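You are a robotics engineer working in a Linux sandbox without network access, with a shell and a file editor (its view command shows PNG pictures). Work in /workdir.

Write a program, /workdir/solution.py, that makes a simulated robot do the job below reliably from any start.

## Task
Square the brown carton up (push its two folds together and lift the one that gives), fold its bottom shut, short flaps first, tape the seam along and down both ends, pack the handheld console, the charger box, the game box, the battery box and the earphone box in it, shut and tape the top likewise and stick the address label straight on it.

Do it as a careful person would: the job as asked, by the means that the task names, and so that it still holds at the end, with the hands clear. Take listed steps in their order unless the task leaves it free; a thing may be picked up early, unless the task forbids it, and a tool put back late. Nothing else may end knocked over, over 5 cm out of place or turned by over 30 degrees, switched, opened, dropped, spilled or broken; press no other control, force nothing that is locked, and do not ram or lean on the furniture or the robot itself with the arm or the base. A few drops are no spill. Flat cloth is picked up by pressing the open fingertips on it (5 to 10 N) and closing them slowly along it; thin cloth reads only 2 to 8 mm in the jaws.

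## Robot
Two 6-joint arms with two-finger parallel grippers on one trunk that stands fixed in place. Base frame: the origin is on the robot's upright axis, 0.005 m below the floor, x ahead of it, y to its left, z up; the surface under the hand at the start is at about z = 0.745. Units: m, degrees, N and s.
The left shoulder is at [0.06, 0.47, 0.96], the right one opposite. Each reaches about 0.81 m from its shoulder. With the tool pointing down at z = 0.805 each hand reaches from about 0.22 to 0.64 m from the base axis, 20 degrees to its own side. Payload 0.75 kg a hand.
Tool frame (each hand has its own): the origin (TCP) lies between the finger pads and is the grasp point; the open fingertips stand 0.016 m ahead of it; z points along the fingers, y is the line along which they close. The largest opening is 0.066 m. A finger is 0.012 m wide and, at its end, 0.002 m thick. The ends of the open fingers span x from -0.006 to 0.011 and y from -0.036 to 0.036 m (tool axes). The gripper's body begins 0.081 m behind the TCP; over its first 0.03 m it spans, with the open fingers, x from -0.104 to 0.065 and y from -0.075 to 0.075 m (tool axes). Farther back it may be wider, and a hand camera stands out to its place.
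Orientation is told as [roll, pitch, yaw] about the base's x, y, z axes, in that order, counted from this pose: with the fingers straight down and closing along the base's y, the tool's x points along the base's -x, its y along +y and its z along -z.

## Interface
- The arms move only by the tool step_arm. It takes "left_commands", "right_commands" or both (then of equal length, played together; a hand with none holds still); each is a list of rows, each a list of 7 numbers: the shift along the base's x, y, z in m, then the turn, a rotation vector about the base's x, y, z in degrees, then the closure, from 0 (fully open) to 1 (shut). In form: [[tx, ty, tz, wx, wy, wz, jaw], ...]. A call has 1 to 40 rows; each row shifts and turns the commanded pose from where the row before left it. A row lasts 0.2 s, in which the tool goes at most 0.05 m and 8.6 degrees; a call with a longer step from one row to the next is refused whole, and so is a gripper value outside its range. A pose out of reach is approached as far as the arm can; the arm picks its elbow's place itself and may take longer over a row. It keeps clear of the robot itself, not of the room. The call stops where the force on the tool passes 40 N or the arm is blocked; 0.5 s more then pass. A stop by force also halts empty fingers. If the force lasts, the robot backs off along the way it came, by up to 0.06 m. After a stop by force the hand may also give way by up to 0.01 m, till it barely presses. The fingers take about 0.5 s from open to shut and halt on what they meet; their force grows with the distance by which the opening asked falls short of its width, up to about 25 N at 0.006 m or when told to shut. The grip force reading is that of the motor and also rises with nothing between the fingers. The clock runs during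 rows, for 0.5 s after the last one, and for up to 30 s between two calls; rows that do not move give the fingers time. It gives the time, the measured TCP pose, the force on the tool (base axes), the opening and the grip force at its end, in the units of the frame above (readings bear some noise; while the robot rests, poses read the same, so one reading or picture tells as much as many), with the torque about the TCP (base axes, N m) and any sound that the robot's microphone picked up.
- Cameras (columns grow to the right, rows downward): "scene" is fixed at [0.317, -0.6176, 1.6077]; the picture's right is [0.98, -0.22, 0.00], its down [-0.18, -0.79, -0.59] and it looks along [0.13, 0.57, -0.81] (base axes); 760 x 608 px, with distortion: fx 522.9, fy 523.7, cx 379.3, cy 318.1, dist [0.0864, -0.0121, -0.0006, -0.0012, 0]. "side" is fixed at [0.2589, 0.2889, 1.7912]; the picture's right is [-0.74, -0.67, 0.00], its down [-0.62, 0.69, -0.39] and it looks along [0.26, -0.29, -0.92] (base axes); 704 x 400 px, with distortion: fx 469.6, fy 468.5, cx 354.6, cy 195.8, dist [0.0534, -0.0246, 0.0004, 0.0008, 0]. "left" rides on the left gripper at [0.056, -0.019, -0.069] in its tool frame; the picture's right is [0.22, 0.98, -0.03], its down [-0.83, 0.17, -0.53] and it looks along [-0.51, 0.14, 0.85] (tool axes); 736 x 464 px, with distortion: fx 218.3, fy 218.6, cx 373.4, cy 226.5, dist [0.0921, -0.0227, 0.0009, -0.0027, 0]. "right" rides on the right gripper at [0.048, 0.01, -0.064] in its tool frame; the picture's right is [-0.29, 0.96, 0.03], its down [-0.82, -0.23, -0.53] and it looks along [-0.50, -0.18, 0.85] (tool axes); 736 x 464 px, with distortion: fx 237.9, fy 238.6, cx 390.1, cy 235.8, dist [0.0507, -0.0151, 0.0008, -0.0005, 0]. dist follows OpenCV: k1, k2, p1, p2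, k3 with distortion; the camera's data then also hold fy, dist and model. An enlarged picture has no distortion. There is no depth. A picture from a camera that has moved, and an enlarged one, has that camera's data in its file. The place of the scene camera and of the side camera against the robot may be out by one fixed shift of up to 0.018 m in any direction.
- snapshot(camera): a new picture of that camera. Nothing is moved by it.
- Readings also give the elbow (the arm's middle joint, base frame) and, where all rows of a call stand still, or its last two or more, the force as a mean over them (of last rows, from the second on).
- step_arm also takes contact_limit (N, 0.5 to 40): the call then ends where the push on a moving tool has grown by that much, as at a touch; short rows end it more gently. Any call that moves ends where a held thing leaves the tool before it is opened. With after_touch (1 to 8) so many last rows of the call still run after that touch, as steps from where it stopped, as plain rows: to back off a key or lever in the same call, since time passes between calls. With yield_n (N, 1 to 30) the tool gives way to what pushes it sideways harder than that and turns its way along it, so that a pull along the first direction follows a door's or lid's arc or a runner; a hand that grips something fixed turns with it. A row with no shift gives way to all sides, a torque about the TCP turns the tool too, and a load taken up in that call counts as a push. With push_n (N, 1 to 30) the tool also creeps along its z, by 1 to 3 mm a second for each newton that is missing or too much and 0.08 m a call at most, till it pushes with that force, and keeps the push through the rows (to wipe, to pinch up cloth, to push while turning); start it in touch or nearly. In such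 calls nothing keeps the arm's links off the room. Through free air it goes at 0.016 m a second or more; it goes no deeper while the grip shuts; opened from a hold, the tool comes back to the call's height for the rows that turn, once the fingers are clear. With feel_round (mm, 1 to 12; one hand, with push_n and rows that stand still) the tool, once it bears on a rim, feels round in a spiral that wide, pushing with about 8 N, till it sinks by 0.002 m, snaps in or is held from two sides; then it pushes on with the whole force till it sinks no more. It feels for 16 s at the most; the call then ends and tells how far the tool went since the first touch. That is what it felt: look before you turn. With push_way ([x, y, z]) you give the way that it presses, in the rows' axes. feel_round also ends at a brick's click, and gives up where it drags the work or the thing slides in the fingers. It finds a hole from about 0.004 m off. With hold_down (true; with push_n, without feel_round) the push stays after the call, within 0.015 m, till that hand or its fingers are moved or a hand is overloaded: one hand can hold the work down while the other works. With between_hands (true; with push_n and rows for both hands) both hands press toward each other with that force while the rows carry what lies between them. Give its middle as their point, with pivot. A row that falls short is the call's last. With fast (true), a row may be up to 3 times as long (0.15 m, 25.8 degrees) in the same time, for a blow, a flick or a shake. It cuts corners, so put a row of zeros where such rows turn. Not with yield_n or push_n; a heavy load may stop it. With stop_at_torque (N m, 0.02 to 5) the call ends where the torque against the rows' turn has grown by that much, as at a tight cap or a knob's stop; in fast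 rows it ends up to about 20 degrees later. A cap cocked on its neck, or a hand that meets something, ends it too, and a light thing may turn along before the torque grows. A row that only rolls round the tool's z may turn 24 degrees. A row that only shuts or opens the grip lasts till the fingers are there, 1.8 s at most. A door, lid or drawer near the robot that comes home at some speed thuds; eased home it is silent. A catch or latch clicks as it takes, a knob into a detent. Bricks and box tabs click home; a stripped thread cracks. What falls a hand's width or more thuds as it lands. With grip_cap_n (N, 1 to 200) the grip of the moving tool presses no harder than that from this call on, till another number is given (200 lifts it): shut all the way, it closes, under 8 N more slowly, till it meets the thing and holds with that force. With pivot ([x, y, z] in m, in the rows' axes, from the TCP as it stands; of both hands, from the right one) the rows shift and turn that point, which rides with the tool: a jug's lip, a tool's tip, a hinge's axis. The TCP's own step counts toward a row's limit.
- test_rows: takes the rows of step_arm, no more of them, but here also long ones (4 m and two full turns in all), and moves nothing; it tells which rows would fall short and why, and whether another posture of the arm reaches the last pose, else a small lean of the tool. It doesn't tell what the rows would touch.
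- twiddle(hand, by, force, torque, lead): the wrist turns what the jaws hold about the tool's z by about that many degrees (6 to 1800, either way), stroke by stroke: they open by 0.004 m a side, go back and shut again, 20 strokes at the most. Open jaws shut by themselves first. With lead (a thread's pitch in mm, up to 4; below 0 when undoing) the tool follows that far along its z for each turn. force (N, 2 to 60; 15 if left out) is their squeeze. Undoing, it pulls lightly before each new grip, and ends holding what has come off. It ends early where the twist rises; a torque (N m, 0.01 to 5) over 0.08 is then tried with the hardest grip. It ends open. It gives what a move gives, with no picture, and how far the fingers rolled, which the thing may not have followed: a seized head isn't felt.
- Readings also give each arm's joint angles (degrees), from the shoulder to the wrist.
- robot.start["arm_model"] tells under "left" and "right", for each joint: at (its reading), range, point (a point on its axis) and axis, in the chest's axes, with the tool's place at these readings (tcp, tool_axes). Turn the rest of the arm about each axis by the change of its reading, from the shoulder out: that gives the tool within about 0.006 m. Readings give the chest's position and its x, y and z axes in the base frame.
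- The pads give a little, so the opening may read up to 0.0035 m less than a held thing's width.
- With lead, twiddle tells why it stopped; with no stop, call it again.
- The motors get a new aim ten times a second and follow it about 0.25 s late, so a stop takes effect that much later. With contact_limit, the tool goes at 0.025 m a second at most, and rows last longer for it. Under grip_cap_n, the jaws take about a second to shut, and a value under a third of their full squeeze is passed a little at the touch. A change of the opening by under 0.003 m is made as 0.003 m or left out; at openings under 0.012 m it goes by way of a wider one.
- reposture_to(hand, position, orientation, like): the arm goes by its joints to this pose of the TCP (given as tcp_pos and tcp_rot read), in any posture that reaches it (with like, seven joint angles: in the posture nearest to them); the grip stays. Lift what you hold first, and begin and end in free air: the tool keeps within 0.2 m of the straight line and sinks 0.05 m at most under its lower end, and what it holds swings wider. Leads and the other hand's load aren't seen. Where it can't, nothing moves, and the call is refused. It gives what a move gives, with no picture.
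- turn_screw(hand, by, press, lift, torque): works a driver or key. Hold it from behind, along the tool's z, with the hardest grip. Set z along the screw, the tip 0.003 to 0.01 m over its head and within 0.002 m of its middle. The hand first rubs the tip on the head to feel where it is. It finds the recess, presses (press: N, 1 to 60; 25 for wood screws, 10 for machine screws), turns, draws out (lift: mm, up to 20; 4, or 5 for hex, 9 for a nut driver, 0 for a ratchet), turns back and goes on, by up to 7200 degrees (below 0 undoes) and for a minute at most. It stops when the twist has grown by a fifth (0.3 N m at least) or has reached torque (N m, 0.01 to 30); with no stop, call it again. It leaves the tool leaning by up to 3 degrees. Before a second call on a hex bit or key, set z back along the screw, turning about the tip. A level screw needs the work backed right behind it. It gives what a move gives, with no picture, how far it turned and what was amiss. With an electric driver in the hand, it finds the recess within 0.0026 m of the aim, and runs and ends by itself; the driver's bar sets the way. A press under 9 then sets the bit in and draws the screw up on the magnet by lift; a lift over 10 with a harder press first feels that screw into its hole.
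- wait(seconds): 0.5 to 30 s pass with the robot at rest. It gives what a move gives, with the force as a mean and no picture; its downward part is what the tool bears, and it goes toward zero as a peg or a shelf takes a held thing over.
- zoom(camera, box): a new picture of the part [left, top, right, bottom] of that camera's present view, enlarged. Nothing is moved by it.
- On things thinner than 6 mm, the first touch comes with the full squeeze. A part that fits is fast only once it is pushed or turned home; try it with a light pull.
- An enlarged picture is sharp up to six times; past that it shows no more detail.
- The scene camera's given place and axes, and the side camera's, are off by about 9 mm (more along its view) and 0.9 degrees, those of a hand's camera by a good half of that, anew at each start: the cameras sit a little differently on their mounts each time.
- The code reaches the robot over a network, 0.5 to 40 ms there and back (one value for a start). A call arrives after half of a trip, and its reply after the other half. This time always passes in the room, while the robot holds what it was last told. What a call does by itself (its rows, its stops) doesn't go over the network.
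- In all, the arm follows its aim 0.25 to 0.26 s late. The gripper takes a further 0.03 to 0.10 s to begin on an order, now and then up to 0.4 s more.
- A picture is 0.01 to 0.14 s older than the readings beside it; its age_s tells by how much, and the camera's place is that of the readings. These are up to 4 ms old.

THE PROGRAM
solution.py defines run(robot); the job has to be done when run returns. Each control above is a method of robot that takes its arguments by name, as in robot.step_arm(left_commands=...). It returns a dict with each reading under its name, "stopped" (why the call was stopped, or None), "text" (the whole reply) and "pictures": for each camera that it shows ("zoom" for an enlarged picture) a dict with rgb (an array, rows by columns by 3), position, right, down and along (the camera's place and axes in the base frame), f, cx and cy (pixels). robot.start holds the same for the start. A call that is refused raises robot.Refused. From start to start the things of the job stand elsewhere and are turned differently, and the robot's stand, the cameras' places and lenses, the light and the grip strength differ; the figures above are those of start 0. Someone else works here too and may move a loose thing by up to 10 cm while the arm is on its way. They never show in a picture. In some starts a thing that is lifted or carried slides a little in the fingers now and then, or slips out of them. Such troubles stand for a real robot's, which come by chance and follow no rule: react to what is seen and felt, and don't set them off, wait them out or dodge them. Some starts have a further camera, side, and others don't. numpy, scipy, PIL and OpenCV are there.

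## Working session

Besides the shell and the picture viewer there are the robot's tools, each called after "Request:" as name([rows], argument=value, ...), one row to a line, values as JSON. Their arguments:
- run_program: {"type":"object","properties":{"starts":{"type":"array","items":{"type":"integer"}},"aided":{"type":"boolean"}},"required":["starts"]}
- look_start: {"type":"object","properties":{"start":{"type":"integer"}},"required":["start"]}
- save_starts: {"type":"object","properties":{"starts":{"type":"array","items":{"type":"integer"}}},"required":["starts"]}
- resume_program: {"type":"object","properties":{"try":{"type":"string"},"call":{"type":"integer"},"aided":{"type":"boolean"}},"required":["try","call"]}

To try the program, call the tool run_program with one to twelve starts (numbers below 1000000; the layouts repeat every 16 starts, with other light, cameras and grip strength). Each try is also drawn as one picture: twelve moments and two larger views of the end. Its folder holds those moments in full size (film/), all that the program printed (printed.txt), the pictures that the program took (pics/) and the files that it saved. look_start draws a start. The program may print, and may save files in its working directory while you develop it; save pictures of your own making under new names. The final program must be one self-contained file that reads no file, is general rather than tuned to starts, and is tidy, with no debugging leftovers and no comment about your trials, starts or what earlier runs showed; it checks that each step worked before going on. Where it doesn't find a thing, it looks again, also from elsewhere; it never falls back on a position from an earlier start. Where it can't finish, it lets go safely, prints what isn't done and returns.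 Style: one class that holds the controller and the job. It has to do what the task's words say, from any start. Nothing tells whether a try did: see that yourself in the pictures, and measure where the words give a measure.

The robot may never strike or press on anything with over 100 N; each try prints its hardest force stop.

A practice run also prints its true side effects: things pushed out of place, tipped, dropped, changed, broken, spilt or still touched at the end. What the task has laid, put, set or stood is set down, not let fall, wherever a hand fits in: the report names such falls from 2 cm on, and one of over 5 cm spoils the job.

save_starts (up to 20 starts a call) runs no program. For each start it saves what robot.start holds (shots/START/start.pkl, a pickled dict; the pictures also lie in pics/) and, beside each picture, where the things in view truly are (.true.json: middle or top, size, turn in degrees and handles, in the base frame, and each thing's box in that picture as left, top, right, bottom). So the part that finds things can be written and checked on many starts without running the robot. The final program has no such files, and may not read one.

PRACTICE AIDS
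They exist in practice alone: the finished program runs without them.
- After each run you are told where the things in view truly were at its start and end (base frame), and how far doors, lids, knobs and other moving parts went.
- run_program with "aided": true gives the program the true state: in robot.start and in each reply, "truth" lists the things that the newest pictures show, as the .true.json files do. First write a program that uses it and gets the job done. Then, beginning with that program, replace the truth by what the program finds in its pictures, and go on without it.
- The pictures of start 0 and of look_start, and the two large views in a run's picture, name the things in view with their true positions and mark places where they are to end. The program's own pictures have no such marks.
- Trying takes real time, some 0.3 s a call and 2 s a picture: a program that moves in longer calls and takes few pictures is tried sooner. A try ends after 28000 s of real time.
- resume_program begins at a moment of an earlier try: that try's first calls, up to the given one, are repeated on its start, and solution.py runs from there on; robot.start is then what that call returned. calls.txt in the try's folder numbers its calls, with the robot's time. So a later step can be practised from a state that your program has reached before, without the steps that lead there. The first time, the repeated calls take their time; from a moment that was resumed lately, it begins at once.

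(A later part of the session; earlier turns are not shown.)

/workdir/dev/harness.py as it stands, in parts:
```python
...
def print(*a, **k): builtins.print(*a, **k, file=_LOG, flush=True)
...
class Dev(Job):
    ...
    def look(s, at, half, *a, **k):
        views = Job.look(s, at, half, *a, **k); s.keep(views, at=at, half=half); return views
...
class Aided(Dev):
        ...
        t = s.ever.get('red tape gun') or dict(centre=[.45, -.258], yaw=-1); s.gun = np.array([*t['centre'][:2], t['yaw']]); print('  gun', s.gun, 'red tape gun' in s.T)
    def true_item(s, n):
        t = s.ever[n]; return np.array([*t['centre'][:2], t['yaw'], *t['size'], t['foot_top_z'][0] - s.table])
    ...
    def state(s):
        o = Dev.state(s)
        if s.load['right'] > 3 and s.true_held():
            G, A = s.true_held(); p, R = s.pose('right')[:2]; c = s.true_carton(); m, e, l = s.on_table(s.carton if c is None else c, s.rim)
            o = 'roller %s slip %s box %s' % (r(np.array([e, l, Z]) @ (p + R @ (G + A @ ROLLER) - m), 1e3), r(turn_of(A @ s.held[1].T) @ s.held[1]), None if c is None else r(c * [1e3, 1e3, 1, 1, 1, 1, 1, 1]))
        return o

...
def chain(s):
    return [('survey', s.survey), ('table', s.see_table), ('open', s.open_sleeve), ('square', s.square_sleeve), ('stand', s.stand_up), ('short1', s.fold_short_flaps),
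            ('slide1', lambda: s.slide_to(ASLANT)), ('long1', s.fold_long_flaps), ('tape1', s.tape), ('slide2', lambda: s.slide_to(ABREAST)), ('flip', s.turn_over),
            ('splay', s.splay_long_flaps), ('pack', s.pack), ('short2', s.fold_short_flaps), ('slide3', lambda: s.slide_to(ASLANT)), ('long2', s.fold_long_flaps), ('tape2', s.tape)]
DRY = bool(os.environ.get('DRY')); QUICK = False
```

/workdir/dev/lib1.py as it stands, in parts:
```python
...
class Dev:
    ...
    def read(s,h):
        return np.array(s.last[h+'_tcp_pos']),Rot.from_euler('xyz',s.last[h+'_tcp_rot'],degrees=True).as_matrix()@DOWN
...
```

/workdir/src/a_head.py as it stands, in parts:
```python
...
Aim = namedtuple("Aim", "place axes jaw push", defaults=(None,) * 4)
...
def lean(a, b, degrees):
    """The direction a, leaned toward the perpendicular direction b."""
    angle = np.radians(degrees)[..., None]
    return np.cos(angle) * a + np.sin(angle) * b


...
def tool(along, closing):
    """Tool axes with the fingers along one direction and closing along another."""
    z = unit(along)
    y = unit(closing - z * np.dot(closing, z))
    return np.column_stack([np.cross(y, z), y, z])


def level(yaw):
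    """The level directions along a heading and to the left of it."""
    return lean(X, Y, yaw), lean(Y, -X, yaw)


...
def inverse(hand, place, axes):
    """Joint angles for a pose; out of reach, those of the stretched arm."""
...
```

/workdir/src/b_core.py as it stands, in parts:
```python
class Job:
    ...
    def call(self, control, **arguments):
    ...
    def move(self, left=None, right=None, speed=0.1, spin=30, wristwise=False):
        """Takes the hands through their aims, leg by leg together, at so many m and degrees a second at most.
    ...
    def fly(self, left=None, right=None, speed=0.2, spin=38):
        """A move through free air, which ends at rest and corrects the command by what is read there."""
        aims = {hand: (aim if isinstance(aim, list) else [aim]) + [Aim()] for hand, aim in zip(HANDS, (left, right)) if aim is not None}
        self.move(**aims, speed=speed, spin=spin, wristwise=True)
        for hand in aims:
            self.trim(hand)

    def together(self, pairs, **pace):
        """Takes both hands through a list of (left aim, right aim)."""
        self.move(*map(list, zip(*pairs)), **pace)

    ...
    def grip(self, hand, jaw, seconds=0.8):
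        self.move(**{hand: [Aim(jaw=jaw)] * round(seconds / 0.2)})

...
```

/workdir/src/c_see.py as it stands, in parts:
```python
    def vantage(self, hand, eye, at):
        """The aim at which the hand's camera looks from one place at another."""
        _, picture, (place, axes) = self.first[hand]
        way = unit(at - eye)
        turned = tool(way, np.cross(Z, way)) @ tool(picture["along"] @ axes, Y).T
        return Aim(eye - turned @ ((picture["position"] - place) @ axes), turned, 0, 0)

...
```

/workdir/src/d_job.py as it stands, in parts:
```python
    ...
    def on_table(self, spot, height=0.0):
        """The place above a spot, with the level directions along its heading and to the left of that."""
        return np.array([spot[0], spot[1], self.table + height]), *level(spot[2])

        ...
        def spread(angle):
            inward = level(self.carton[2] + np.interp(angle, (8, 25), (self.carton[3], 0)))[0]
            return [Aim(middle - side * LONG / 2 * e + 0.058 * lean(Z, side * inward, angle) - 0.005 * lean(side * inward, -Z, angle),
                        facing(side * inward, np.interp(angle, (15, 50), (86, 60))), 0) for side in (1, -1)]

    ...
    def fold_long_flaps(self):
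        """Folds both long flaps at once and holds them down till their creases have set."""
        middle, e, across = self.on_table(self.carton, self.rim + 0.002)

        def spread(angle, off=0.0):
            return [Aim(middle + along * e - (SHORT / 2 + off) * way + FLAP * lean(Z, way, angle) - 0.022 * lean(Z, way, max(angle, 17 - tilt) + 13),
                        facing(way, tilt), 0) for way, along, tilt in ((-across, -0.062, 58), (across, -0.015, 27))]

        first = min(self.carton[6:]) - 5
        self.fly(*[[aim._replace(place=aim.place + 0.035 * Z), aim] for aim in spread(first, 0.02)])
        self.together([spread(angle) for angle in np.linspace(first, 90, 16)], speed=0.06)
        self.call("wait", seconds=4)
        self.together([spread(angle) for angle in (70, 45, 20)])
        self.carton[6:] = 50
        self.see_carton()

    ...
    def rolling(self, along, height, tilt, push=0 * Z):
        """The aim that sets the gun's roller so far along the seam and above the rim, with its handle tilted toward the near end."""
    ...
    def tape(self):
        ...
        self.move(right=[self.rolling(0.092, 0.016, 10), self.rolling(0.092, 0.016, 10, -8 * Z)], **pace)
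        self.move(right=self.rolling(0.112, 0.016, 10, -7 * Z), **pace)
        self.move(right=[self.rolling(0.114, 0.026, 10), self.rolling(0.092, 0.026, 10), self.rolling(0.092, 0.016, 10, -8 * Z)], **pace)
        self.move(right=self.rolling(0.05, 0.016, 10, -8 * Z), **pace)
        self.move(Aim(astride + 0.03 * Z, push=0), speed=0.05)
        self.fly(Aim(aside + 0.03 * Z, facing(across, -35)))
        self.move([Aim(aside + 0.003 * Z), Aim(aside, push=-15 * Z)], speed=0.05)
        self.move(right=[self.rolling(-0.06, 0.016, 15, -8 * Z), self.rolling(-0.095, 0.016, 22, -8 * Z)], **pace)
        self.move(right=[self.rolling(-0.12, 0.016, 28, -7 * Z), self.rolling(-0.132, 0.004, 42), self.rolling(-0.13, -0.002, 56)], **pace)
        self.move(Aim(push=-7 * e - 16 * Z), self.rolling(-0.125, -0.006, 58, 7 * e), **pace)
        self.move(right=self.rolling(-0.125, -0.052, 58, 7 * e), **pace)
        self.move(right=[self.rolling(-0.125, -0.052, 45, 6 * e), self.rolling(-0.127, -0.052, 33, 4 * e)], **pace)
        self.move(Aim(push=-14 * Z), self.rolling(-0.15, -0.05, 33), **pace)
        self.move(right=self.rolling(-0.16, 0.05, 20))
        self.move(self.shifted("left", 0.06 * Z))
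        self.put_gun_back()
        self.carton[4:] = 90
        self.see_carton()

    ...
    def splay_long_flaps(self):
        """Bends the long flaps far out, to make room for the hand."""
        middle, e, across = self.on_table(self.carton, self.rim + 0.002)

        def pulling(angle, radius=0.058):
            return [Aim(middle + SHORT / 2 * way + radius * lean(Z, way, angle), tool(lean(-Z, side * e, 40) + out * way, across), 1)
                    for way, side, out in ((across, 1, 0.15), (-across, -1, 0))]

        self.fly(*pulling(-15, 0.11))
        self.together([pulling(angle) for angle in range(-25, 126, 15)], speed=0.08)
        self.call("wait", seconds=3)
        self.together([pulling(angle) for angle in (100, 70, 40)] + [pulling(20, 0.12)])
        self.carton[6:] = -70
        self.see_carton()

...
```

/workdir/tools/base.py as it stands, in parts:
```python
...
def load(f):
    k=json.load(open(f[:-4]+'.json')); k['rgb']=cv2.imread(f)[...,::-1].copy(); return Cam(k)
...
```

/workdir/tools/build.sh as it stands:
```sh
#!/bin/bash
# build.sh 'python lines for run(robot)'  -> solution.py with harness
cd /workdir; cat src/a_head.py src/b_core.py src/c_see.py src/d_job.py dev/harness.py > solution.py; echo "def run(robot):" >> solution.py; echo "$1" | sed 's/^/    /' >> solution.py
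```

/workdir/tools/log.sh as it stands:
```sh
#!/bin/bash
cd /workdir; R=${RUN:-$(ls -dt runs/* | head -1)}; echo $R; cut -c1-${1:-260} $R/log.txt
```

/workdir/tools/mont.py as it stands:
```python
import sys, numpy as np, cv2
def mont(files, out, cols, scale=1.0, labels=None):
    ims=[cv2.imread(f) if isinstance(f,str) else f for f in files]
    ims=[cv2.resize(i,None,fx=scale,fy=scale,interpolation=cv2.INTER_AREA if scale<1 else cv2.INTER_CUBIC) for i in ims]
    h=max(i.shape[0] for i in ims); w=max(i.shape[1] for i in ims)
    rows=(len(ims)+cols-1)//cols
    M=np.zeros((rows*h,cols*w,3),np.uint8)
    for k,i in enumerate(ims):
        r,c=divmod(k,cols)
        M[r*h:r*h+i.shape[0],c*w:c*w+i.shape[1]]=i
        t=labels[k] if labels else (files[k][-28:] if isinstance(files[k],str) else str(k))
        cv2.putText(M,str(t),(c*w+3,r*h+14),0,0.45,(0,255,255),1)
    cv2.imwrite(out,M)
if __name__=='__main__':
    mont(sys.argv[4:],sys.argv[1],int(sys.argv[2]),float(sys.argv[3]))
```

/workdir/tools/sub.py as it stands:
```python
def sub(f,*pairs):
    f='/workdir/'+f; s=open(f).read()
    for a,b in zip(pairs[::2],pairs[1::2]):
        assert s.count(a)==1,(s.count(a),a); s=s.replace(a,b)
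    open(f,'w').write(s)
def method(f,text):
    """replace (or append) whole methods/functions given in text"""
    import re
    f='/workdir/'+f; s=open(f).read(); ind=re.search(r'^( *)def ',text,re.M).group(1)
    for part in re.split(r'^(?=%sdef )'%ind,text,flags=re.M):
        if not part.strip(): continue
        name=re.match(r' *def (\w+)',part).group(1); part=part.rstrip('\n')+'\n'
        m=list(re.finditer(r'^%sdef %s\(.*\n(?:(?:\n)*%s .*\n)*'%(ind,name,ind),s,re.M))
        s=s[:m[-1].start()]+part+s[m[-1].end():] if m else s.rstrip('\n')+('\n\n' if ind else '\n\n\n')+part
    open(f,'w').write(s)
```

```bash
cd /workdir && tools/log.sh 200; ls runs/067_start9 runs/067_start9/pics | tr '\n' ' ' | cut -c1-1500
```

```text
runs/067_start9
== pack call 217 t 388 cpu 0
  item handheld console [   0.365    0.463 -125.       0.12     0.053    0.019    0.008]
  item charger box [  0.446   0.345 147.      0.069   0.051   0.036   0.008]
  item game box [ 0.476  0.452 -5.     0.075  0.055  0.019  0.008]
  item battery box [   0.55     0.344 -125.       0.064    0.043    0.021    0.008]
  item earphone box [   0.582    0.459 -120.       0.055    0.055    0.028    0.008]
  carton [  0.437   0.055 -92.862   0.572   0.      0.1   -67.7   -69.1  ] -> [  0.436   0.055 -93.434   0.571   0.      0.1   -67.7   -69.   ] backT=-69 backW=90 frontT=-67 leftW=89 rightW=89 C[513, 
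== short2 call 297 t 511 cpu 1
   298 l [444, 200, 891] err [-1, 1, 1] F [1, 0, -1] w 65 q3 108 r [425, -90, 889] err [-3, 1, 0] F [1, 0, -1] w 66 q3 109 frontT=-67 leftB=89 leftW=89 rightB=89 rightW=89 C[513, 50, 792] -93/90
   299 l [445, 141, 894] err [4, 4, 1] F [-1, 5, 1] w 65 q3 105 r [434, -33, 892] err [2, -4, -1] F [-1, -4, 1] w 66 q3 101 backT=-69 frontT=-67 leftB=89 leftT=29 leftW=89 rightB=89 rightT=30 rightW=8
   300 l [441, 150, 897] err [-1, -1, -1] F [0, -1, 0] w 65 q3 106 r [430, -44, 898] err [0, -1, 0] F [-1, 0, -1] w 66 q3 104 backT=-69 frontT=-67 leftB=89 leftT=47 leftW=89 rightB=89 rightT=45 rightW
   301 l [463, 165, 926] err [0, -2, -1] F [0, 0, -1] w 0 q3 97 r [449, -62, 926] err [-1, -1, -1] F [-3, -2, -2] w 0 q3 84 backT=-69 frontT=-67 leftB=89 leftT=47 leftW=89 rightB=89 rightT=45 rightW=8
   302 l [462, 129, 801] err [0, -7, 6] F [2, -6, 3] w 0 q3 94 r [453, -23, 803] err [2, 6, 8] F [1, 5, 3] w 0 q3 72 backB=90 frontB=90 leftB=89 leftT=141 leftW=89 rightB=89 rightT=141 rightW=89 C[515
   304 l [464, 153, 897] err [2, 0, 1] F [1, -1, -1] w 0 q3 98 r [449, -45, 896] err [-2, 1, 0] F [1, 0, -1] w 0 q3 83 backT=-69 frontT=-67 leftB=89 leftT=84 leftW=89 rightB=89 rightT=84 rightW=89 C[5
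   305 l [326, 225, 1047] err [-1, 1, -2] F [1, 0, -1] w 66 q3 90 r [340, -156, 1060] err [2, -2, -1] F [1, 1, 0] w 66 q3 84 backT=-69 backW=90 frontT=-67 leftT=84 leftW=89 rightT=84 rightW=89 C[515, 
  carton [  0.436   0.055 -93.434   0.     84.     84.    -67.7   -69.   ] -> [  0.438   0.054 -94.004   0.571  84.9    84.9   -67.7   -69.   ] backT=-69 backW=90 frontT=-67 leftT=84 leftW=89 rightT=8
== slide3 call 309 t 547 cpu 1
  carton [  0.42   -0.015 -39.      0.571  84.9    84.9   -67.7   -69.   ] -> [  0.422  -0.018 -38.928   0.447  84.8    84.9   -67.6   -69.   ] backT=-69 backW=90 frontT=-67 leftT=84 leftW=89 rightT=8
== long2 call 317 t 563 cpu 2
  carton [  0.422  -0.018 -38.928   0.447  84.8    84.9    50.     50.   ] -> [  0.424  -0.016 -38.928   0.447  85.3    85.     32.     29.7  ] backT=29 backW=90 frontT=32 leftT=85 leftW=89 rightT=85 
== end call 326 t 580 cpu 2
runs/067_start9: calls.txt end.pkl film film.png log.txt long2.pkl look_017_pack.pkl look_018_pack.pkl look_019_pack.pkl look_020_pack.pkl look_021_pack.pkl look_022_pack.pkl look_023_pack.pkl look_024_pack.pkl look_025_pack.pkl look_026_pack.pkl look_027_pack.pkl look_028_short2.pkl look_029_slide3.pkl look_030_long2.pkl pack.pkl pics printed.txt short2.pkl slide3.pkl solution.py  runs/067_start9/pics: 267_zoom.json 267_zoom.png 269_left.json 269_left.png 270_zoom.json 270_zoom.png 271_zoom.json 271_zoom.png 273_left.json 273_left.png 285_left.json 285_left.png 286_zoom.json 286_zoom.png 287_zoom.json 287_zoom.png 289_left.json 289_left.png 301_left.json 301_left.png 302_zoom.json 302_zoom.png 303_zoom.json 303_zoom.png 305_left.json 305_left.png 317_left.json 317_left.png 318_zoom.json 318_zoom.png 319_zoom.json 319_zoom.png 321_left.json 321_left.png 333_left.json 333_left.png 334_zoom.json 334_zoom.png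 335_zoom.json 335_zoom.png 337_left.json 337_left.png 349_left.json 349_left.png 350_right.json 350_right.png 351_zoom.json 351_zoom.png 352_zoom.json 352_zoom.png 362_left.json 362_left.png 363_right.json 363_right.png 364_zoom.json 364_zoom.png 365_zoom.json 365_zoom.png 370_left.json 370_left.png 371_right.json 371_right.png 372_zoom.json 372_zoom.png 373_zoom.json 373_zoom.png 380_left.json 380_left.png 381_right.json 381_right.png 382_zoom.json 382_zoom.png 383_zoom.json 383_zoom.png 
```

```bash
cd /workdir && cat > tmp/ed.py <<'EOF'
exec(open('/workdir/tools/sub.py').read())
sub('src/d_job.py','''np.linspace(first, 90, 16)], speed=0.06)
        self.call("wait", seconds=4)
        self.together([spread(angle) for angle in (70, 45, 20)])''','''np.linspace(first, 90, 16)] + [[Aim(push=-6 * Z)] * 2], speed=0.06)
        self.call("wait", seconds=12)
        self.together([[Aim(push=0)] * 2] + [spread(angle) for angle in (70, 45, 20)])''',
"self.rolling(-0.13, -0.002, 56)","self.rolling(-0.13, -0.002, 54)","-0.006, 58, 7 * e","-0.006, 56, 7 * e","-0.052, 58, 7 * e","-0.052, 56, 7 * e")
EOF
python3 tmp/ed.py;  tools/build.sh "s=Aided(robot,'067_start9/long2'); drive(s,chain(s),'long2','tape2',('long2','tape2'))"
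```

```text
(no output)
```

Request:
resume_program(try="067_start9", call=317, aided=true)

```text
start 9: the program ran to its end; ended at 680 s after 54 calls; force stops 0; side effects: none; picture: runs/068_start9/film.png
truly, at the start (base frame, m): brown carton middle [0.445, 0.083, 0.742], turned -89.0 degrees; handheld console middle [0.365, 0.463, 0.758], turned -125.0 degrees; brown carton inside top [0.4, 0.082, 0.819], turned -89.0 degrees; charger box middle [0.446, 0.345, 0.766], turned 147.0 degrees; game box middle [0.476, 0.452, 0.758], turned -5.0 degrees; battery box middle [0.55, 0.344, 0.759], turned -125.0 degrees; earphone box middle [0.582, 0.459, 0.762], turned -120.0 degrees; address label middle [0.39, -0.376, 0.823], turned -91.0 degrees; brown carton back bottom flap middle [0.359, -0.069, 0.751], turned to 0.0 degrees (shut 90.0, open 0.0); brown carton right bottom flap middle [0.363, -0.104, 0.744], turned to -0.0 degrees (shut 90.0, open 0.0); brown carton back wall middle [0.448, -0.067, 0.751], turned to 178.0 degrees (shut 90.0, open 0.0); brown carton front bottom flap middle [0.356, 0.081, 0.742], turned to 0.0 degrees (shut 90.0, open 0.0); brown carton right wall middle [0.448, -0.102, 0.744], turned to 2.0 degrees (shut 90.0, open 0.0); brown carton left bottom flap middle [0.359, 0.116, 0.748], turned to 0.0 degrees (shut 90.0, open 0.0); brown carton left wall middle [0.444, 0.118, 0.748], turned to 2.0 degrees (shut 90.0, open 0.0); brown carton back top flap middle [0.536, -0.065, 0.751], turned to 0.0 degrees (shut 90.0, open 0.0)
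truly, at the end (base frame, m): brown carton middle [0.471, 0.046, 0.792], turned -39.0 degrees; handheld console middle [0.37, 0.028, 0.757], turned -127.0 degrees; brown carton inside top [0.423, -0.014, 0.748], turned -39.0 degrees; charger box middle [0.402, -0.044, 0.762], turned -128.0 degrees; game box middle [0.489, -0.038, 0.757], turned 51.0 degrees; battery box middle [0.447, 0.015, 0.754], turned -127.0 degrees; earphone box middle [0.447, 0.016, 0.779], turned -38.0 degrees; address label middle [0.39, -0.376, 0.823], turned -91.0 degrees; brown carton back top flap middle [0.4, -0.045, 0.843], turned to 90.3 degrees (shut 90.0, open 0.0); brown carton right top flap middle [0.481, -0.061, 0.839], turned to 90.0 degrees (shut 90.0, open 0.0); brown carton back wall middle [0.376, -0.075, 0.792], turned to 90.4 degrees (shut 90.0, open 0.0); brown carton left top flap middle [0.366, 0.031, 0.839], turned to 90.0 degrees (shut 90.0, open 0.0); brown carton front top flap middle [0.447, 0.016, 0.843], turned to 90.3 degrees (shut 90.0, open 0.0); brown carton left wall middle [0.336, 0.055, 0.792], turned to 89.6 degrees (shut 90.0, open 0.0); brown carton right wall middle [0.511, -0.085, 0.792], turned to 89.6 degrees (shut 90.0, open 0.0); red tape gun middle [0.456, -0.257, 0.777], turned -3.0 degrees
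truly, parts that move: brown carton back bottom flap turns from 90 (shut) to 0 (open) degrees: 0 at the start, 0 to 90.2 on the way, 90.1 at the end; brown carton right bottom flap turns from 90 (shut) to 0 (open) degrees: -0 at the start, -0 to 89.9 on the way, 89.7 at the end; brown carton back wall turns from 90 (shut) to 0 (open) degrees: 178 at the start, 90.4 to 178 on the way, 90.4 at the end; brown carton front bottom flap turns from 90 (shut) to 0 (open) degrees: 0 at the start, 0 to 90.2 on the way, 90 at the end; brown carton right wall turns from 90 (shut) to 0 (open) degrees: 2 at the start, 2 to 89.6 on the way, 89.6 at the end; brown carton left bottom flap turns from 90 (shut) to 0 (open) degrees: 0 at the start, 0 to 89.9 on the way, 89.7 at the end; brown carton left wall turns from 90 (shut) to 0 (open) degrees: 2 at the start, 2 to 89.6 on the way, 89.6 at the end; brown carton back top flap turns from 90 (shut) to 0 (open) degrees: 0 at the start, -69.5 to 90.3 on the way, 90.3 at the end
```

```bash
cd /workdir && tools/log.sh 200; ls runs/068_start9/pics/*png | tr '\n' ' ' | cut -c1-1500
```

```text
runs/068_start9
== long2 call 317 t 563 cpu 0
   318 l [472, 148, 844] err [-2, 4, -3] F [-13, 4, -1] w 66 q3 56 r [303, -142, 843] err [-1, -2, -2] F [0, 0, -1] w 66 q3 127 backB=90 backT=-69 backW=90 frontB=90 frontT=-67 leftT=84 leftW=89 right
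   319 l [388, 37, 855] err [0, -2, 4] F [-2, 1, 4] w 66 q3 70 r [395, -25, 855] err [0, 1, 4] F [2, 3, 5] w 66 q3 91 backB=90 backT=85 backW=90 frontT=88 leftB=89 leftT=89 leftW=89 rightT=89 C[472, 4
   321 l [415, 67, 900] err [2, -3, 2] F [0, -1, -1] w 66 q3 66 r [371, -57, 899] err [0, 1, 1] F [0, 1, -1] w 66 q3 98 backB=90 backT=36 backW=90 frontB=90 frontT=41 leftT=86 leftW=89 rightT=86 C[472
   322 l [322, 213, 1056] err [1, -1, 1] F [1, 0, 0] w 66 q3 92 r [340, -164, 1053] err [2, 2, 2] F [1, 0, -1] w 66 q3 81 backT=36 backW=90 frontT=41 leftT=86 leftW=89 rightT=86 rightW=89 C[472, 44, 7
  carton [  0.422  -0.018 -38.928   0.447  84.8    84.9    50.     50.   ] -> [  0.424  -0.016 -38.928   0.447  86.5    86.     41.5    36.7  ] backT=36 backW=90 frontT=41 leftT=86 leftW=89 rightT=86 
== tape2 call 326 t 589 cpu 1
   327 r [322, -258, 1008] err [-2, 0, 1] F [0, 0, -1] w 66 q3 99 backT=36 backW=90 frontT=41 leftT=86 rightT=86 C[472, 44, 792] -39/90
  gun [ 0.452 -0.256 -2.   ] True
   331 r [379, -271, 825] err [-2, 2, 1] F [0, 0, -2] w 36 q3 130 backB=90 backT=36 backW=90 rightT=86 rightW=89 C[472, 44, 792] -39/90
   332 r [415, -273, 763] err [0, -1, 0] F [1, 0, 0] w 28 q3 129 backB=90 backW=90 rightB=89 rightT=86 rightW=89 C[472, 44, 792] -39/90
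   333 r [415, -273, 764] err [0, -1, 1] F [-1, -1, 4] w 22 q3 129 backB=90 backW=90 rightB=89 rightT=86 rightW=89 C[472, 44, 792] -39/90
   334 r [417, -274, 961] err [1, -2, -2] F [2, 1, -1] w 22 q3 118 roller [317, -121, 131] slip [0, 0, 0] box [424, -16, -39, 0, 86, 86, 42, 37]
   335 r [617, -156, 1030] err [1, -1, 2] F [1, 2, 1] w 22 q3 70 roller [165, 0, 23] slip [0, 0, 0] box [424, -16, -39, 0, 86, 86, 42, 37]
   336 l [454, 31, 1030] err [1, 2, 0] F [1, -1, -1] w 66 q3 57 roller [167, 2, 22] slip [0, 0, 1] box [424, -16, -39, 0, 86, 86, 42, 37]
  held ([-2, 3, -2], [-0.0, 0.1, 0.7])
   341 l [382, 13, 929] err [-3, -2, -1] F [0, 0, -1] w 66 q3 91 r [654, -186, 897] err [1, 1, 0] F [2, 0, 0] w 22 q3 58 roller [142, 1, -50] slip [0, 0, 0] box [424, -16, -39, 0, 86, 86, 42, 37]
   342 l [384, 14, 851] err [-1, -1, 1] F [2, -5, 9] w 64 q3 96 roller [142, 1, -50] slip [0, 0, 0] box [424, -16, -39, 0, 90, 90, 90, 90]
  heard 343 ['rip']
   343 l [384, 14, 851] err [-1, -1, 1] F [-6, 6, 12] w 65 q3 96 r [640, -176, 894] err [-2, 2, -2] F [5, -4, 2] w 22 q3 61 roller [125, -4, -54] slip [0, 0, 3] box [424, -16, -39, 0, 90, 90, 90, 90]
  heard 344 ['snap', 'rip']
   344 r [636, -171, 952] err [-5, 6, 0] F [4, -2, 1] w 22 q3 59 roller [116, -2, 9] slip [0, 0, 3] box [424, -16, -39, 0, 90, 90, 90, 90]
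   345 l [384, 14, 851] err [-1, -1, 1] F [2, -5, 14] w 65 q3 96 r [507, -69, 1048] err [1, 0, 0] F [3, 1, -1] w 22 q3 90 roller [91, 2, 24] slip [0, 0, 1] box [424, -16, -39, 0, 90, 90, 90, 90]
  heard 346 ['rip']
   346 r [502, -64, 1037] err [1, 0, -1] F [3, 4, 10] w 22 q3 91 roller [90, -1, 12] slip [0, -1, 0] box [424, -16, -39, 0, 90, 90, 90, 90]
  heard 347 ['rip']
   347 r [516, -78, 1037] err [-1, -1, -2] F [0, 2, 5] w 22 q3 90 roller [105, -3, 13] slip [0, 0, -1] box [424, -16, -39, 0, 90, 90, 90, 90]
  heard 348 ['rip']
   348 r [500, -65, 1036] err [-2, -1, -2] F [3, 2, 10] w 22 q3 91 roller [85, -2, 13] slip [0, -1, -1] box [424, -16, -39, 0, 90, 90, 90, 90]
  heard 349 ['rip']
   349 r [471, -41, 1037] err [2, -3, -2] F [0, 0, 7] w 22 q3 93 roller [48, -2, 13] slip [0, -1, -1] box [424, -16, -39, 0, 90, 90, 90, 90]
   350 l [385, 13, 883] err [0, -3, 3] F [1, -2, 0] w 66 q3 95 roller [48, -3, 13] slip [0, -1, -1] box [424, -16, -39, 0, 90, 90, 90, 90]
   351 l [425, 53, 883] err [2, -2, 3] F [1, -1, 0] w 66 q3 60 roller [48, -3, 13] slip [0, -1, -1] box [424, -16, -39, 0, 90, 90, 90, 90]
   352 l [425, 57, 847] err [1, 2, -3] F [6, -3, 10] w 66 q3 62 roller [50, -2, 12] slip [0, -1, 0] box [424, -16, -39, 0, 90, 90, 90, 90]
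  heard 353 ['rip', 'rip', 'rip', 'rip']
   353 r [330, 72, 1034] err [3, -5, -1] F [0, 1, 8] w 22 q3 84 roller [-90, -2, 13] slip [0, -1, 0] box [424, -16, -39, 0, 90, 90, 90, 90]
  heard 354 ['rip', 'rip']
   354 r [233, 151, 968] err [0, -2, -2] F [0, 2, 1] w 22 q3 61 roller [-134, -3, -14] slip [0, -1, -1] box [424, -16, -39, 0, 90, 90, 90, 90]
   355 l [425, 57, 847] err [1, 2, -3] F [6, -5, 10] w 66 q3 62 r [235, 152, 967] err [2, -1, 6] F [-6, 12, 3] w 23 q3 59 roller [-127, -2, -9] slip [0, -2, -7] box [424, -16, -39, 0, 90, 90, 90, 90]
  heard 356 ['rip', 'snap', 'rip']
   356 r [235, 151, 918] err [2, -1, 3] F [-5, 3, 2] w 24 q3 60 roller [-129, -3, -59] slip [0, -2, -8] box [424, -16, -39, 0, 90, 90, 90, 90]
  heard 357 ['snap']
   357 r [281, 115, 959] err [4, -2, 3] F [-2, 1, 1] w 24 q3 78 roller [-141, -6, -59] slip [1, -4, -10] box [424, -16, -39, 0, 90, 90, 90, 90]
   358 l [424, 58, 847] err [1, 3, -3] F [-9, 8, 8] w 66 q3 62 r [261, 130, 957] err [2, -1, 0] F [1, 1, 0] w 24 q3 75 roller [-181, -8, -63] slip [1, -4, -9] box [424, -16, -39, 0, 90, 90, 90, 90]
   359 r [283, 112, 1072] err [2, -1, 3] F [1, 2, -1] w 23 q3 71 roller [-178, 1, 47] slip [0, -1, -6] box [424, -16, -39, 0, 90, 90, 90, 90]
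   360 l [425, 56, 909] err [2, 1, -1] F [1, -1, -1] w 66 q3 57 roller [-177, 1, 47] slip [0, -1, -6] box [424, -14, -38, 0, 90, 90, 90, 90]
   361 r [417, -273, 791] err [2, -1, -2] F [-2, -1, 2] w 22 q3 129 roller [320, -128, -65] slip [-2, 9, -1] box [424, -14, -38, 0, 90, 90, 90, 90]
   362 r [416, -274, 788] err [0, -2, -5] F [-3, -3, 0] w 22 q3 129 roller [319, -126, -66] slip [-1, 8, -1] box [424, -14, -38, 0, 90, 90, 90, 90]
   363 r [414, -273, 766] err [-1, -1, 1] F [-4, -4, 4] w 22 q3 129 roller [319, -129, -67] slip [0, 0, -1] box [424, -14, -38, 0, 90, 90, 90, 90]
   364 r [416, -273, 764] err [1, -1, 1] F [-3, -1, 1] w 22 q3 129 backT=90 frontT=90 leftT=90 leftW=89 rightT=90 C[471, 46, 792] -39/90
   365 r [415, -273, 763] err [-1, -1, 0] F [0, -1, -1] w 28 q3 129 backT=90 frontT=90 leftT=90 leftW=89 rightT=90 C[471, 46, 792] -39/90
   366 r [380, -272, 924] err [0, 1, 0] F [0, 0, -1] w 33 q3 124 backT=90 frontB=90 frontT=90 leftB=89 leftT=90 leftW=89 rightT=90 C[471, 46, 792] -39/90
   367 l [323, 214, 1055] err [2, 0, 0] F [0, 0, -1] w 66 q3 92 r [338, -165, 1054] err [0, 0, 2] F [0, 1, -1] w 66 q3 81 backT=90 backW=90 frontT=90 leftT=90 leftW=89 rightT=90 rightW=89 C[471, 46, 7
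  carton [  0.424  -0.016 -38.928   0.447  90.     90.     90.     90.   ] -> [  0.423  -0.015 -38.48    0.355  90.     90.     90.3    90.3  ] backT=90 backW=90 frontT=90 leftT=90 leftW=89 rightT=90 
== end call 371 t 680 cpu 1
runs/068_start9/pics/374_zoom.png runs/068_start9/pics/381_left.png runs/068_start9/pics/382_right.png runs/068_start9/pics/383_zoom.png runs/068_start9/pics/384_zoom.png runs/068_start9/pics/386_right.png runs/068_start9/pics/387_zoom.png runs/068_start9/pics/388_zoom.png runs/068_start9/pics/396_left.png runs/068_start9/pics/397_right.png runs/068_start9/pics/398_zoom.png runs/068_start9/pics/399_zoom.png runs/068_start9/pics/429_left.png runs/068_start9/pics/430_right.png runs/068_start9/pics/431_zoom.png runs/068_start9/pics/432_zoom.png 
```

```bash
cd /workdir; R=runs/068_start9; ls $R/film; python3 tools/mont.py tmp/m.png 2 1 $R/pics/429_left.png $R/pics/430_right.png $R/pics/431_zoom.png $R/pics/432_zoom.png
```

```text
00_388s.png
01_409s.png
02_431s.png
03_455s.png
04_480s.png
05_508s.png
06_542s.png
07_572s.png
08_603s.png
09_638s.png
10_672s.png
11_680s.png
```

View /workdir/tmp/m.png

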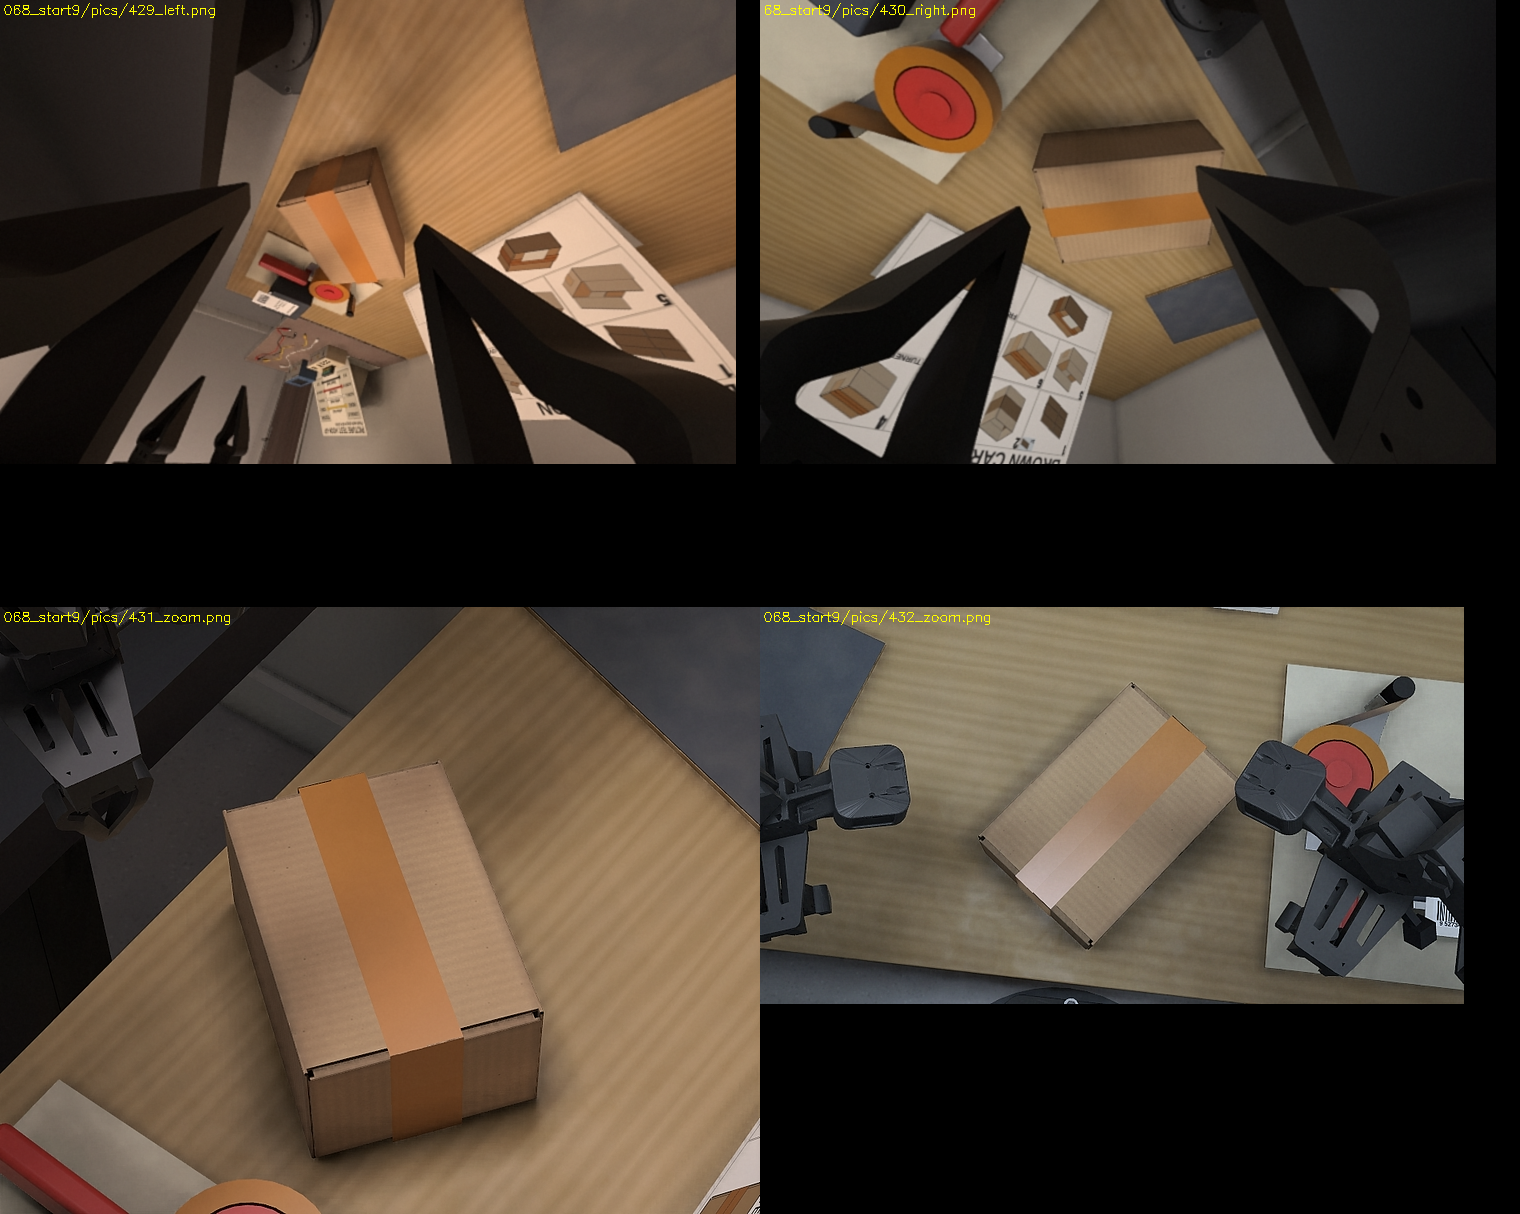

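```bash
cd /workdir && cat > tmp/ed.py <<'EOF'
exec(open('/workdir/tools/sub.py').read())
sub('src/d_job.py','''[[Aim(push=-6 * Z)] * 2], speed=0.06)
        self.call("wait", seconds=12)''','''[[Aim(push=-10 * Z)] * 2], speed=0.06)
        self.call("wait", seconds=8)''','''range(-25, 126, 15)], speed=0.08)
        self.call("wait", seconds=3)''','''range(-25, 116, 14)], speed=0.08)
        self.call("wait", seconds=8)''')
EOF
python3 tmp/ed.py
R=runs/068_start9; python3 tools/mont.py tmp/m.png 2 1 $R/pics/386_right.png $R/pics/387_zoom.png; python3 -c "
import json,glob
for t in json.load(open(glob.glob('shots/9/pics/*side.true.json')[0]))['things']+json.load(open(glob.glob('shots/9/pics/*scene.true.json')[0]))['things']:
    if 'label' in t['name'] or 'cream' in t['name']: print(t)"
```

```text
{'name': 'address label', 'centre': [0.39, -0.376, 0.823], 'size': [0.076, 0.114, 0.0], 'yaw': -91.0, 'tilt': 0, 'foot_top_z': [0.823, 0.824], 'box': [541, 217, 585, 282]}
{'name': 'address label', 'centre': [0.39, -0.376, 0.823], 'size': [0.076, 0.114, 0.0], 'yaw': -91.0, 'tilt': 0, 'foot_top_z': [0.823, 0.824], 'box': [133, 471, 235, 561]}
```

View /workdir/tmp/m.png

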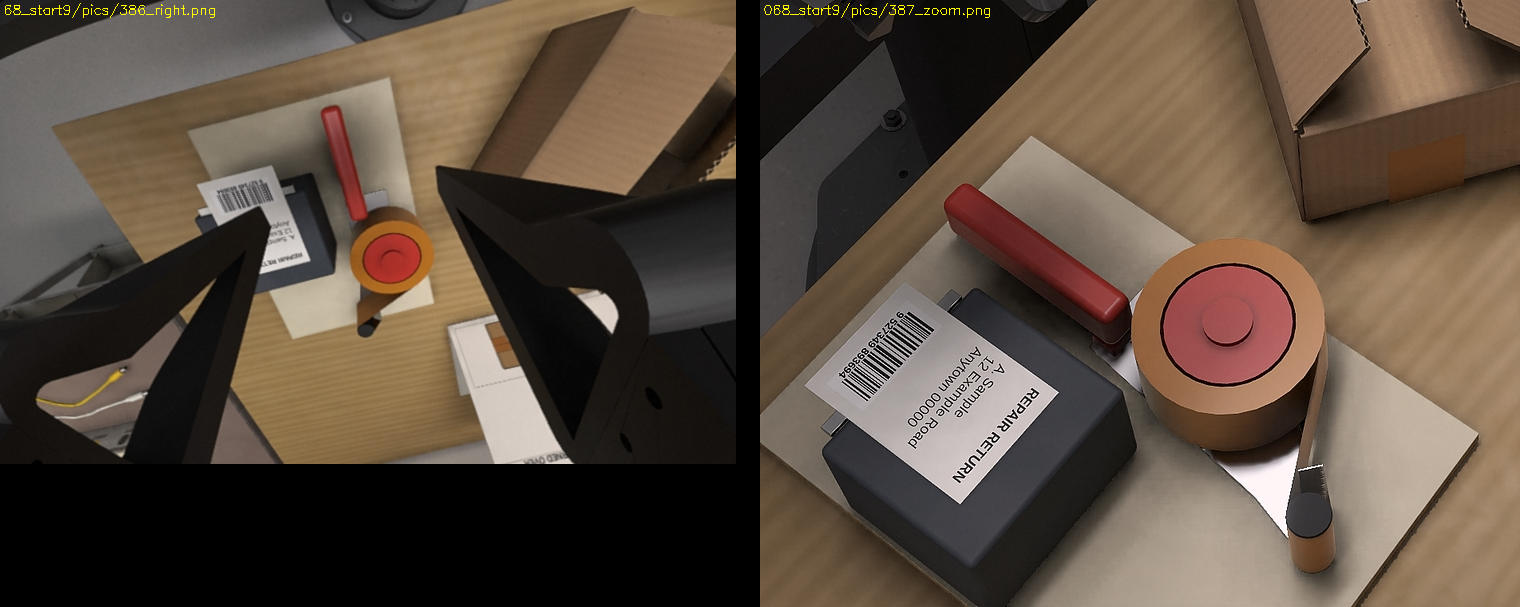

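```bash
cd /workdir && cat > tmp/ed.py <<'EOF'
exec(open('/workdir/tools/sub.py').read())
open('src/d_job.py','a').write('''
    # ------------------------------------------------------------------ label

    def at_label(self, spot, height, back=0.0, jaw=None):
        """The aim at which the right hand pinches the near right corner of a label that lies level at a spot."""
        middle, a, b = self.on_table(spot, height)
        along = lean(lean(b, a, 12), -Z, 30)
        return Aim(middle - 0.049 * a - 0.024 * b - back * lean(lean(b, a, 12), -Z, 10), tool(along, Z), jaw)

    def take_label(self):
        self.see_label()
        self.fly(right=[self.at_label(self.label, 0.16, 0.05, 0.5), self.at_label(self.label, 0.083, 0.045, 0.5)])
        self.move(right=self.at_label(self.label, 0.083), speed=0.04)
        self.grip("right", 1)
        self.move(right=self.at_label(self.label, 0.1), speed=0.02)
        self.move(right=self.at_label(self.label, 0.2), speed=0.06)
''')
sub('dev/harness.py',"""    def true_item(s, n):""","""    def see_label(s):
        at = np.array([.38, -.38, s.table + .08]); s.fly(right=s.vantage('right', np.array([.3, -.36, 1.1]), at + .05 * X)); s.subject = 'label'; s.look(at, .14, ['right'])
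        t = s.ever['address label']; s.label = np.array([*t['centre'][:2], t['yaw'] + 90]); print('  label', s.label)
    def true_item(s, n):""",
"""        if s.load['right'] > 3""","""        if 'label' in s.stage: t = s.T.get('address label'); return t and '%s %s %s %s' % (t['centre'], t['yaw'], t['tilt'], t['foot_top_z'])
        if s.load['right'] > 3""",
"('tape2', s.tape)]","('tape2', s.tape), ('label1', s.take_label)]")
EOF
python3 tmp/ed.py; cat > tmp/l.py <<'EOF'
exec(open('/workdir/src/a_head.py').read())
for L in ((.39,-.376,-1),(.291,-.361,-14),(.314,-.424,-11),(.354,-.453,-16),(.461,-.352,7),(.408,-.341,18),(.40,-.04,-39)):
  a,b=level(L[2]); p=np.array([L[0],L[1],.825])-.049*a-.024*b
  for sg in (1,-1):
    R=tool(lean(lean(b,a,12),-Z,30),sg*Z); print(L,sg,R[:,0].round(1),inverse('right',p,R).round(),inverse('right',p+.12*Z,R).round(), (p-.11*R[:,2]-.076*sg*R[:,1]).round(3))
EOF
python3 tmp/l.py
```

```text
(0.39, -0.376, -1) 1 [-1.   0.2  0. ] [-25.  22. 139.  69.  65. -70.] [-25.  -2. 136.  60.  77. -44.] [ 0.311 -0.529  0.814]
(0.39, -0.376, -1) -1 [ 1.  -0.2  0. ] [-25.  22. 139.  69.  65. 110.] [-25.  -2. 136.  60.  77. 136.] [ 0.311 -0.529  0.814]
(0.291, -0.361, -14) 1 [-0.9  0.4 -0. ] [-36.  16. 168.  82.  59. -95.] [-36. -33. 162.  60.  78. -39.] [ 0.179 -0.492  0.814]
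(0.291, -0.361, -14) -1 [ 0.9 -0.4  0. ] [-36.  16. 168.  82.  59.  85.] [-36. -33. 162.  60.  78. 141.] [ 0.179 -0.492  0.814]
(0.314, -0.424, -11) 1 [-0.9  0.4  0. ] [-48.  17. 154.  61.  64. -81.] [-48. -15. 150.  52.  84. -50.] [ 0.209 -0.561  0.814]
(0.314, -0.424, -11) -1 [ 0.9 -0.4  0. ] [-48.  17. 154.  61.  64.  99.] [-48. -15. 150.  52.  84. 130.] [ 0.209 -0.561  0.814]
(0.354, -0.453, -16) 1 [-0.9  0.5 -0. ] [-46.  19. 148.  66.  65. -76.] [-46. -10. 145.  57.  80. -47.] [ 0.238 -0.58   0.814]
(0.354, -0.453, -16) -1 [ 0.9 -0.5  0. ] [-46.  19. 148.  66.  65. 104.] [-46. -10. 145.  57.  80. 133.] [ 0.238 -0.58   0.814]
(0.461, -0.352, 7) 1 [-1.   0.1  0. ] [-16.  30. 120.  65.  70. -58.] [-16.  12. 117.  60.  79. -39.] [ 0.404 -0.515  0.814]
(0.461, -0.352, 7) -1 [ 1.  -0.1  0. ] [-16.  30. 120.  65.  70. 122.] [-16.  12. 117.  60.  79. 141.] [ 0.404 -0.515  0.814]
(0.408, -0.341, 18) 1 [-1.  -0.1  0. ] [-16.  29. 122.  57.  74. -62.] [-16.  10. 120.  54.  86. -44.] [ 0.383 -0.511  0.814]
(0.408, -0.341, 18) -1 [1.  0.1 0. ] [-16.  29. 122.  57.  74. 118.] [-16.  10. 120.  54.  86. 136.] [ 0.383 -0.511  0.814]
(0.4, -0.04, -39) 1 [-0.6  0.8  0. ] [  66.   30.  119. -135.   35. -114.] [  66.   12.  117. -103.   24. -151.] [ 0.243 -0.112  0.814]
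(0.4, -0.04, -39) -1 [ 0.6 -0.8  0. ] [  66.   30.  119. -135.   35.   66.] [  66.   12.  117. -103.   24.   29.] [ 0.243 -0.112  0.814]
```

```bash
cd /workdir && tools/build.sh "s=Aided(robot,'068_start9/end')
def f():
    s.see_label(); at=s.on_table(s.label,.09)[0]-.03*X; P=lambda: s.peek(at,.09,('scene','right'))
    s.fly(right=[s.at_label(s.label, 0.16, 0.05, 0.65), s.at_label(s.label, 0.083, 0.045, 0.65)]); P()
    s.move(right=s.at_label(s.label, 0.083), speed=0.04); P()
    s.grip('right', 1); P(); s.save('pinched')
    for h in (.088,.095,.11,.14): s.move(right=s.at_label(s.label, h), speed=0.02)
    P(); s.move(right=s.at_label(s.label, .2))
drive(s,[('label',f)],verbose=('label',))"
```

```text
(no output)
```

Request:
resume_program(try="068_start9", call=371, aided=true)

```text
start 9: the program ran to its end; ended at 696 s after 20 calls; force stops 0; side effects: pk label is still touched; picture: runs/069_start9/film.png
truly, at the start (base frame, m): brown carton middle [0.445, 0.083, 0.742], turned -89.0 degrees; handheld console middle [0.365, 0.463, 0.758], turned -125.0 degrees; brown carton inside top [0.4, 0.082, 0.819], turned -89.0 degrees; charger box middle [0.446, 0.345, 0.766], turned 147.0 degrees; game box middle [0.476, 0.452, 0.758], turned -5.0 degrees; battery box middle [0.55, 0.344, 0.759], turned -125.0 degrees; earphone box middle [0.582, 0.459, 0.762], turned -120.0 degrees; address label middle [0.39, -0.376, 0.823], turned -91.0 degrees; brown carton back bottom flap middle [0.359, -0.069, 0.751], turned to 0.0 degrees (shut 90.0, open 0.0); brown carton right bottom flap middle [0.363, -0.104, 0.744], turned to -0.0 degrees (shut 90.0, open 0.0); brown carton back wall middle [0.448, -0.067, 0.751], turned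 to 178.0 degrees (shut 90.0, open 0.0); brown carton front bottom flap middle [0.356, 0.081, 0.742], turned to 0.0 degrees (shut 90.0, open 0.0); brown carton right wall middle [0.448, -0.102, 0.744], turned to 2.0 degrees (shut 90.0, open 0.0); brown carton left bottom flap middle [0.359, 0.116, 0.748], turned to 0.0 degrees (shut 90.0, open 0.0); brown carton left wall middle [0.444, 0.118, 0.748], turned to 2.0 degrees (shut 90.0, open 0.0); brown carton back top flap middle [0.536, -0.065, 0.751], turned to 0.0 degrees (shut 90.0, open 0.0)
truly, at the end (base frame, m): brown carton middle [0.471, 0.046, 0.792], turned -39.0 degrees; brown carton inside top [0.423, -0.014, 0.748], turned -39.0 degrees; charger box middle [0.402, -0.044, 0.762], turned -128.0 degrees; game box middle [0.489, -0.038, 0.757], turned 51.0 degrees; battery box middle [0.447, 0.015, 0.754], turned -127.0 degrees; earphone box middle [0.447, 0.016, 0.779], turned -38.0 degrees; address label middle [0.386, -0.384, 0.912], turned -87.0 degrees; label feeder middle [0.416, -0.376, 0.786], turned -91.0 degrees; cream job board middle [0.456, -0.318, 0.744], turned -91.0 degrees; red tape gun middle [0.456, -0.257, 0.777], turned -3.0 degrees; brown carton left top flap middle [0.366, 0.031, 0.839], turned to 90.0 degrees (shut 90.0, open 0.0); brown carton left wall middle [0.336, 0.055, 0.792], turned to 89.6 degrees (shut 90.0, open 0.0); brown carton front top flap middle [0.447, 0.016, 0.843], turned to 90.3 degrees (shut 90.0, open 0.0); brown carton back top flap middle [0.4, -0.045, 0.843], turned to 90.3 degrees (shut 90.0, open 0.0); brown carton back wall middle [0.376, -0.075, 0.792], turned to 90.4 degrees (shut 90.0, open 0.0); brown carton right top flap middle [0.481, -0.061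, 0.839], turned to 90.0 degrees (shut 90.0, open 0.0)
truly, parts that move: brown carton back bottom flap turns from 90 (shut) to 0 (open) degrees: 0 at the start, 0 to 90.1 on the way, 90.1 at the end; brown carton right bottom flap turns from 90 (shut) to 0 (open) degrees: -0 at the start, -0 to 89.7 on the way, 89.7 at the end; brown carton back wall turns from 90 (shut) to 0 (open) degrees: 178 at the start, 90.4 to 178 on the way, 90.4 at the end; brown carton front bottom flap turns from 90 (shut) to 0 (open) degrees: 0 at the start, 0 to 90.1 on the way, 90 at the end; brown carton right wall turns from 90 (shut) to 0 (open) degrees: 2 at the start, 2 to 89.6 on the way, 89.6 at the end; brown carton left bottom flap turns from 90 (shut) to 0 (open) degrees: 0 at the start, 0 to 89.8 on the way, 89.7 at the end; brown carton left wall turns from 90 (shut) to 0 (open) degrees: 2 at the start, 2 to 89.6 on the way, 89.6 at the end; brown carton back top flap turns from 90 (shut) to 0 (open) degrees: 0 at the start, -69 to 90.3 on the way, 90.3 at the end
```

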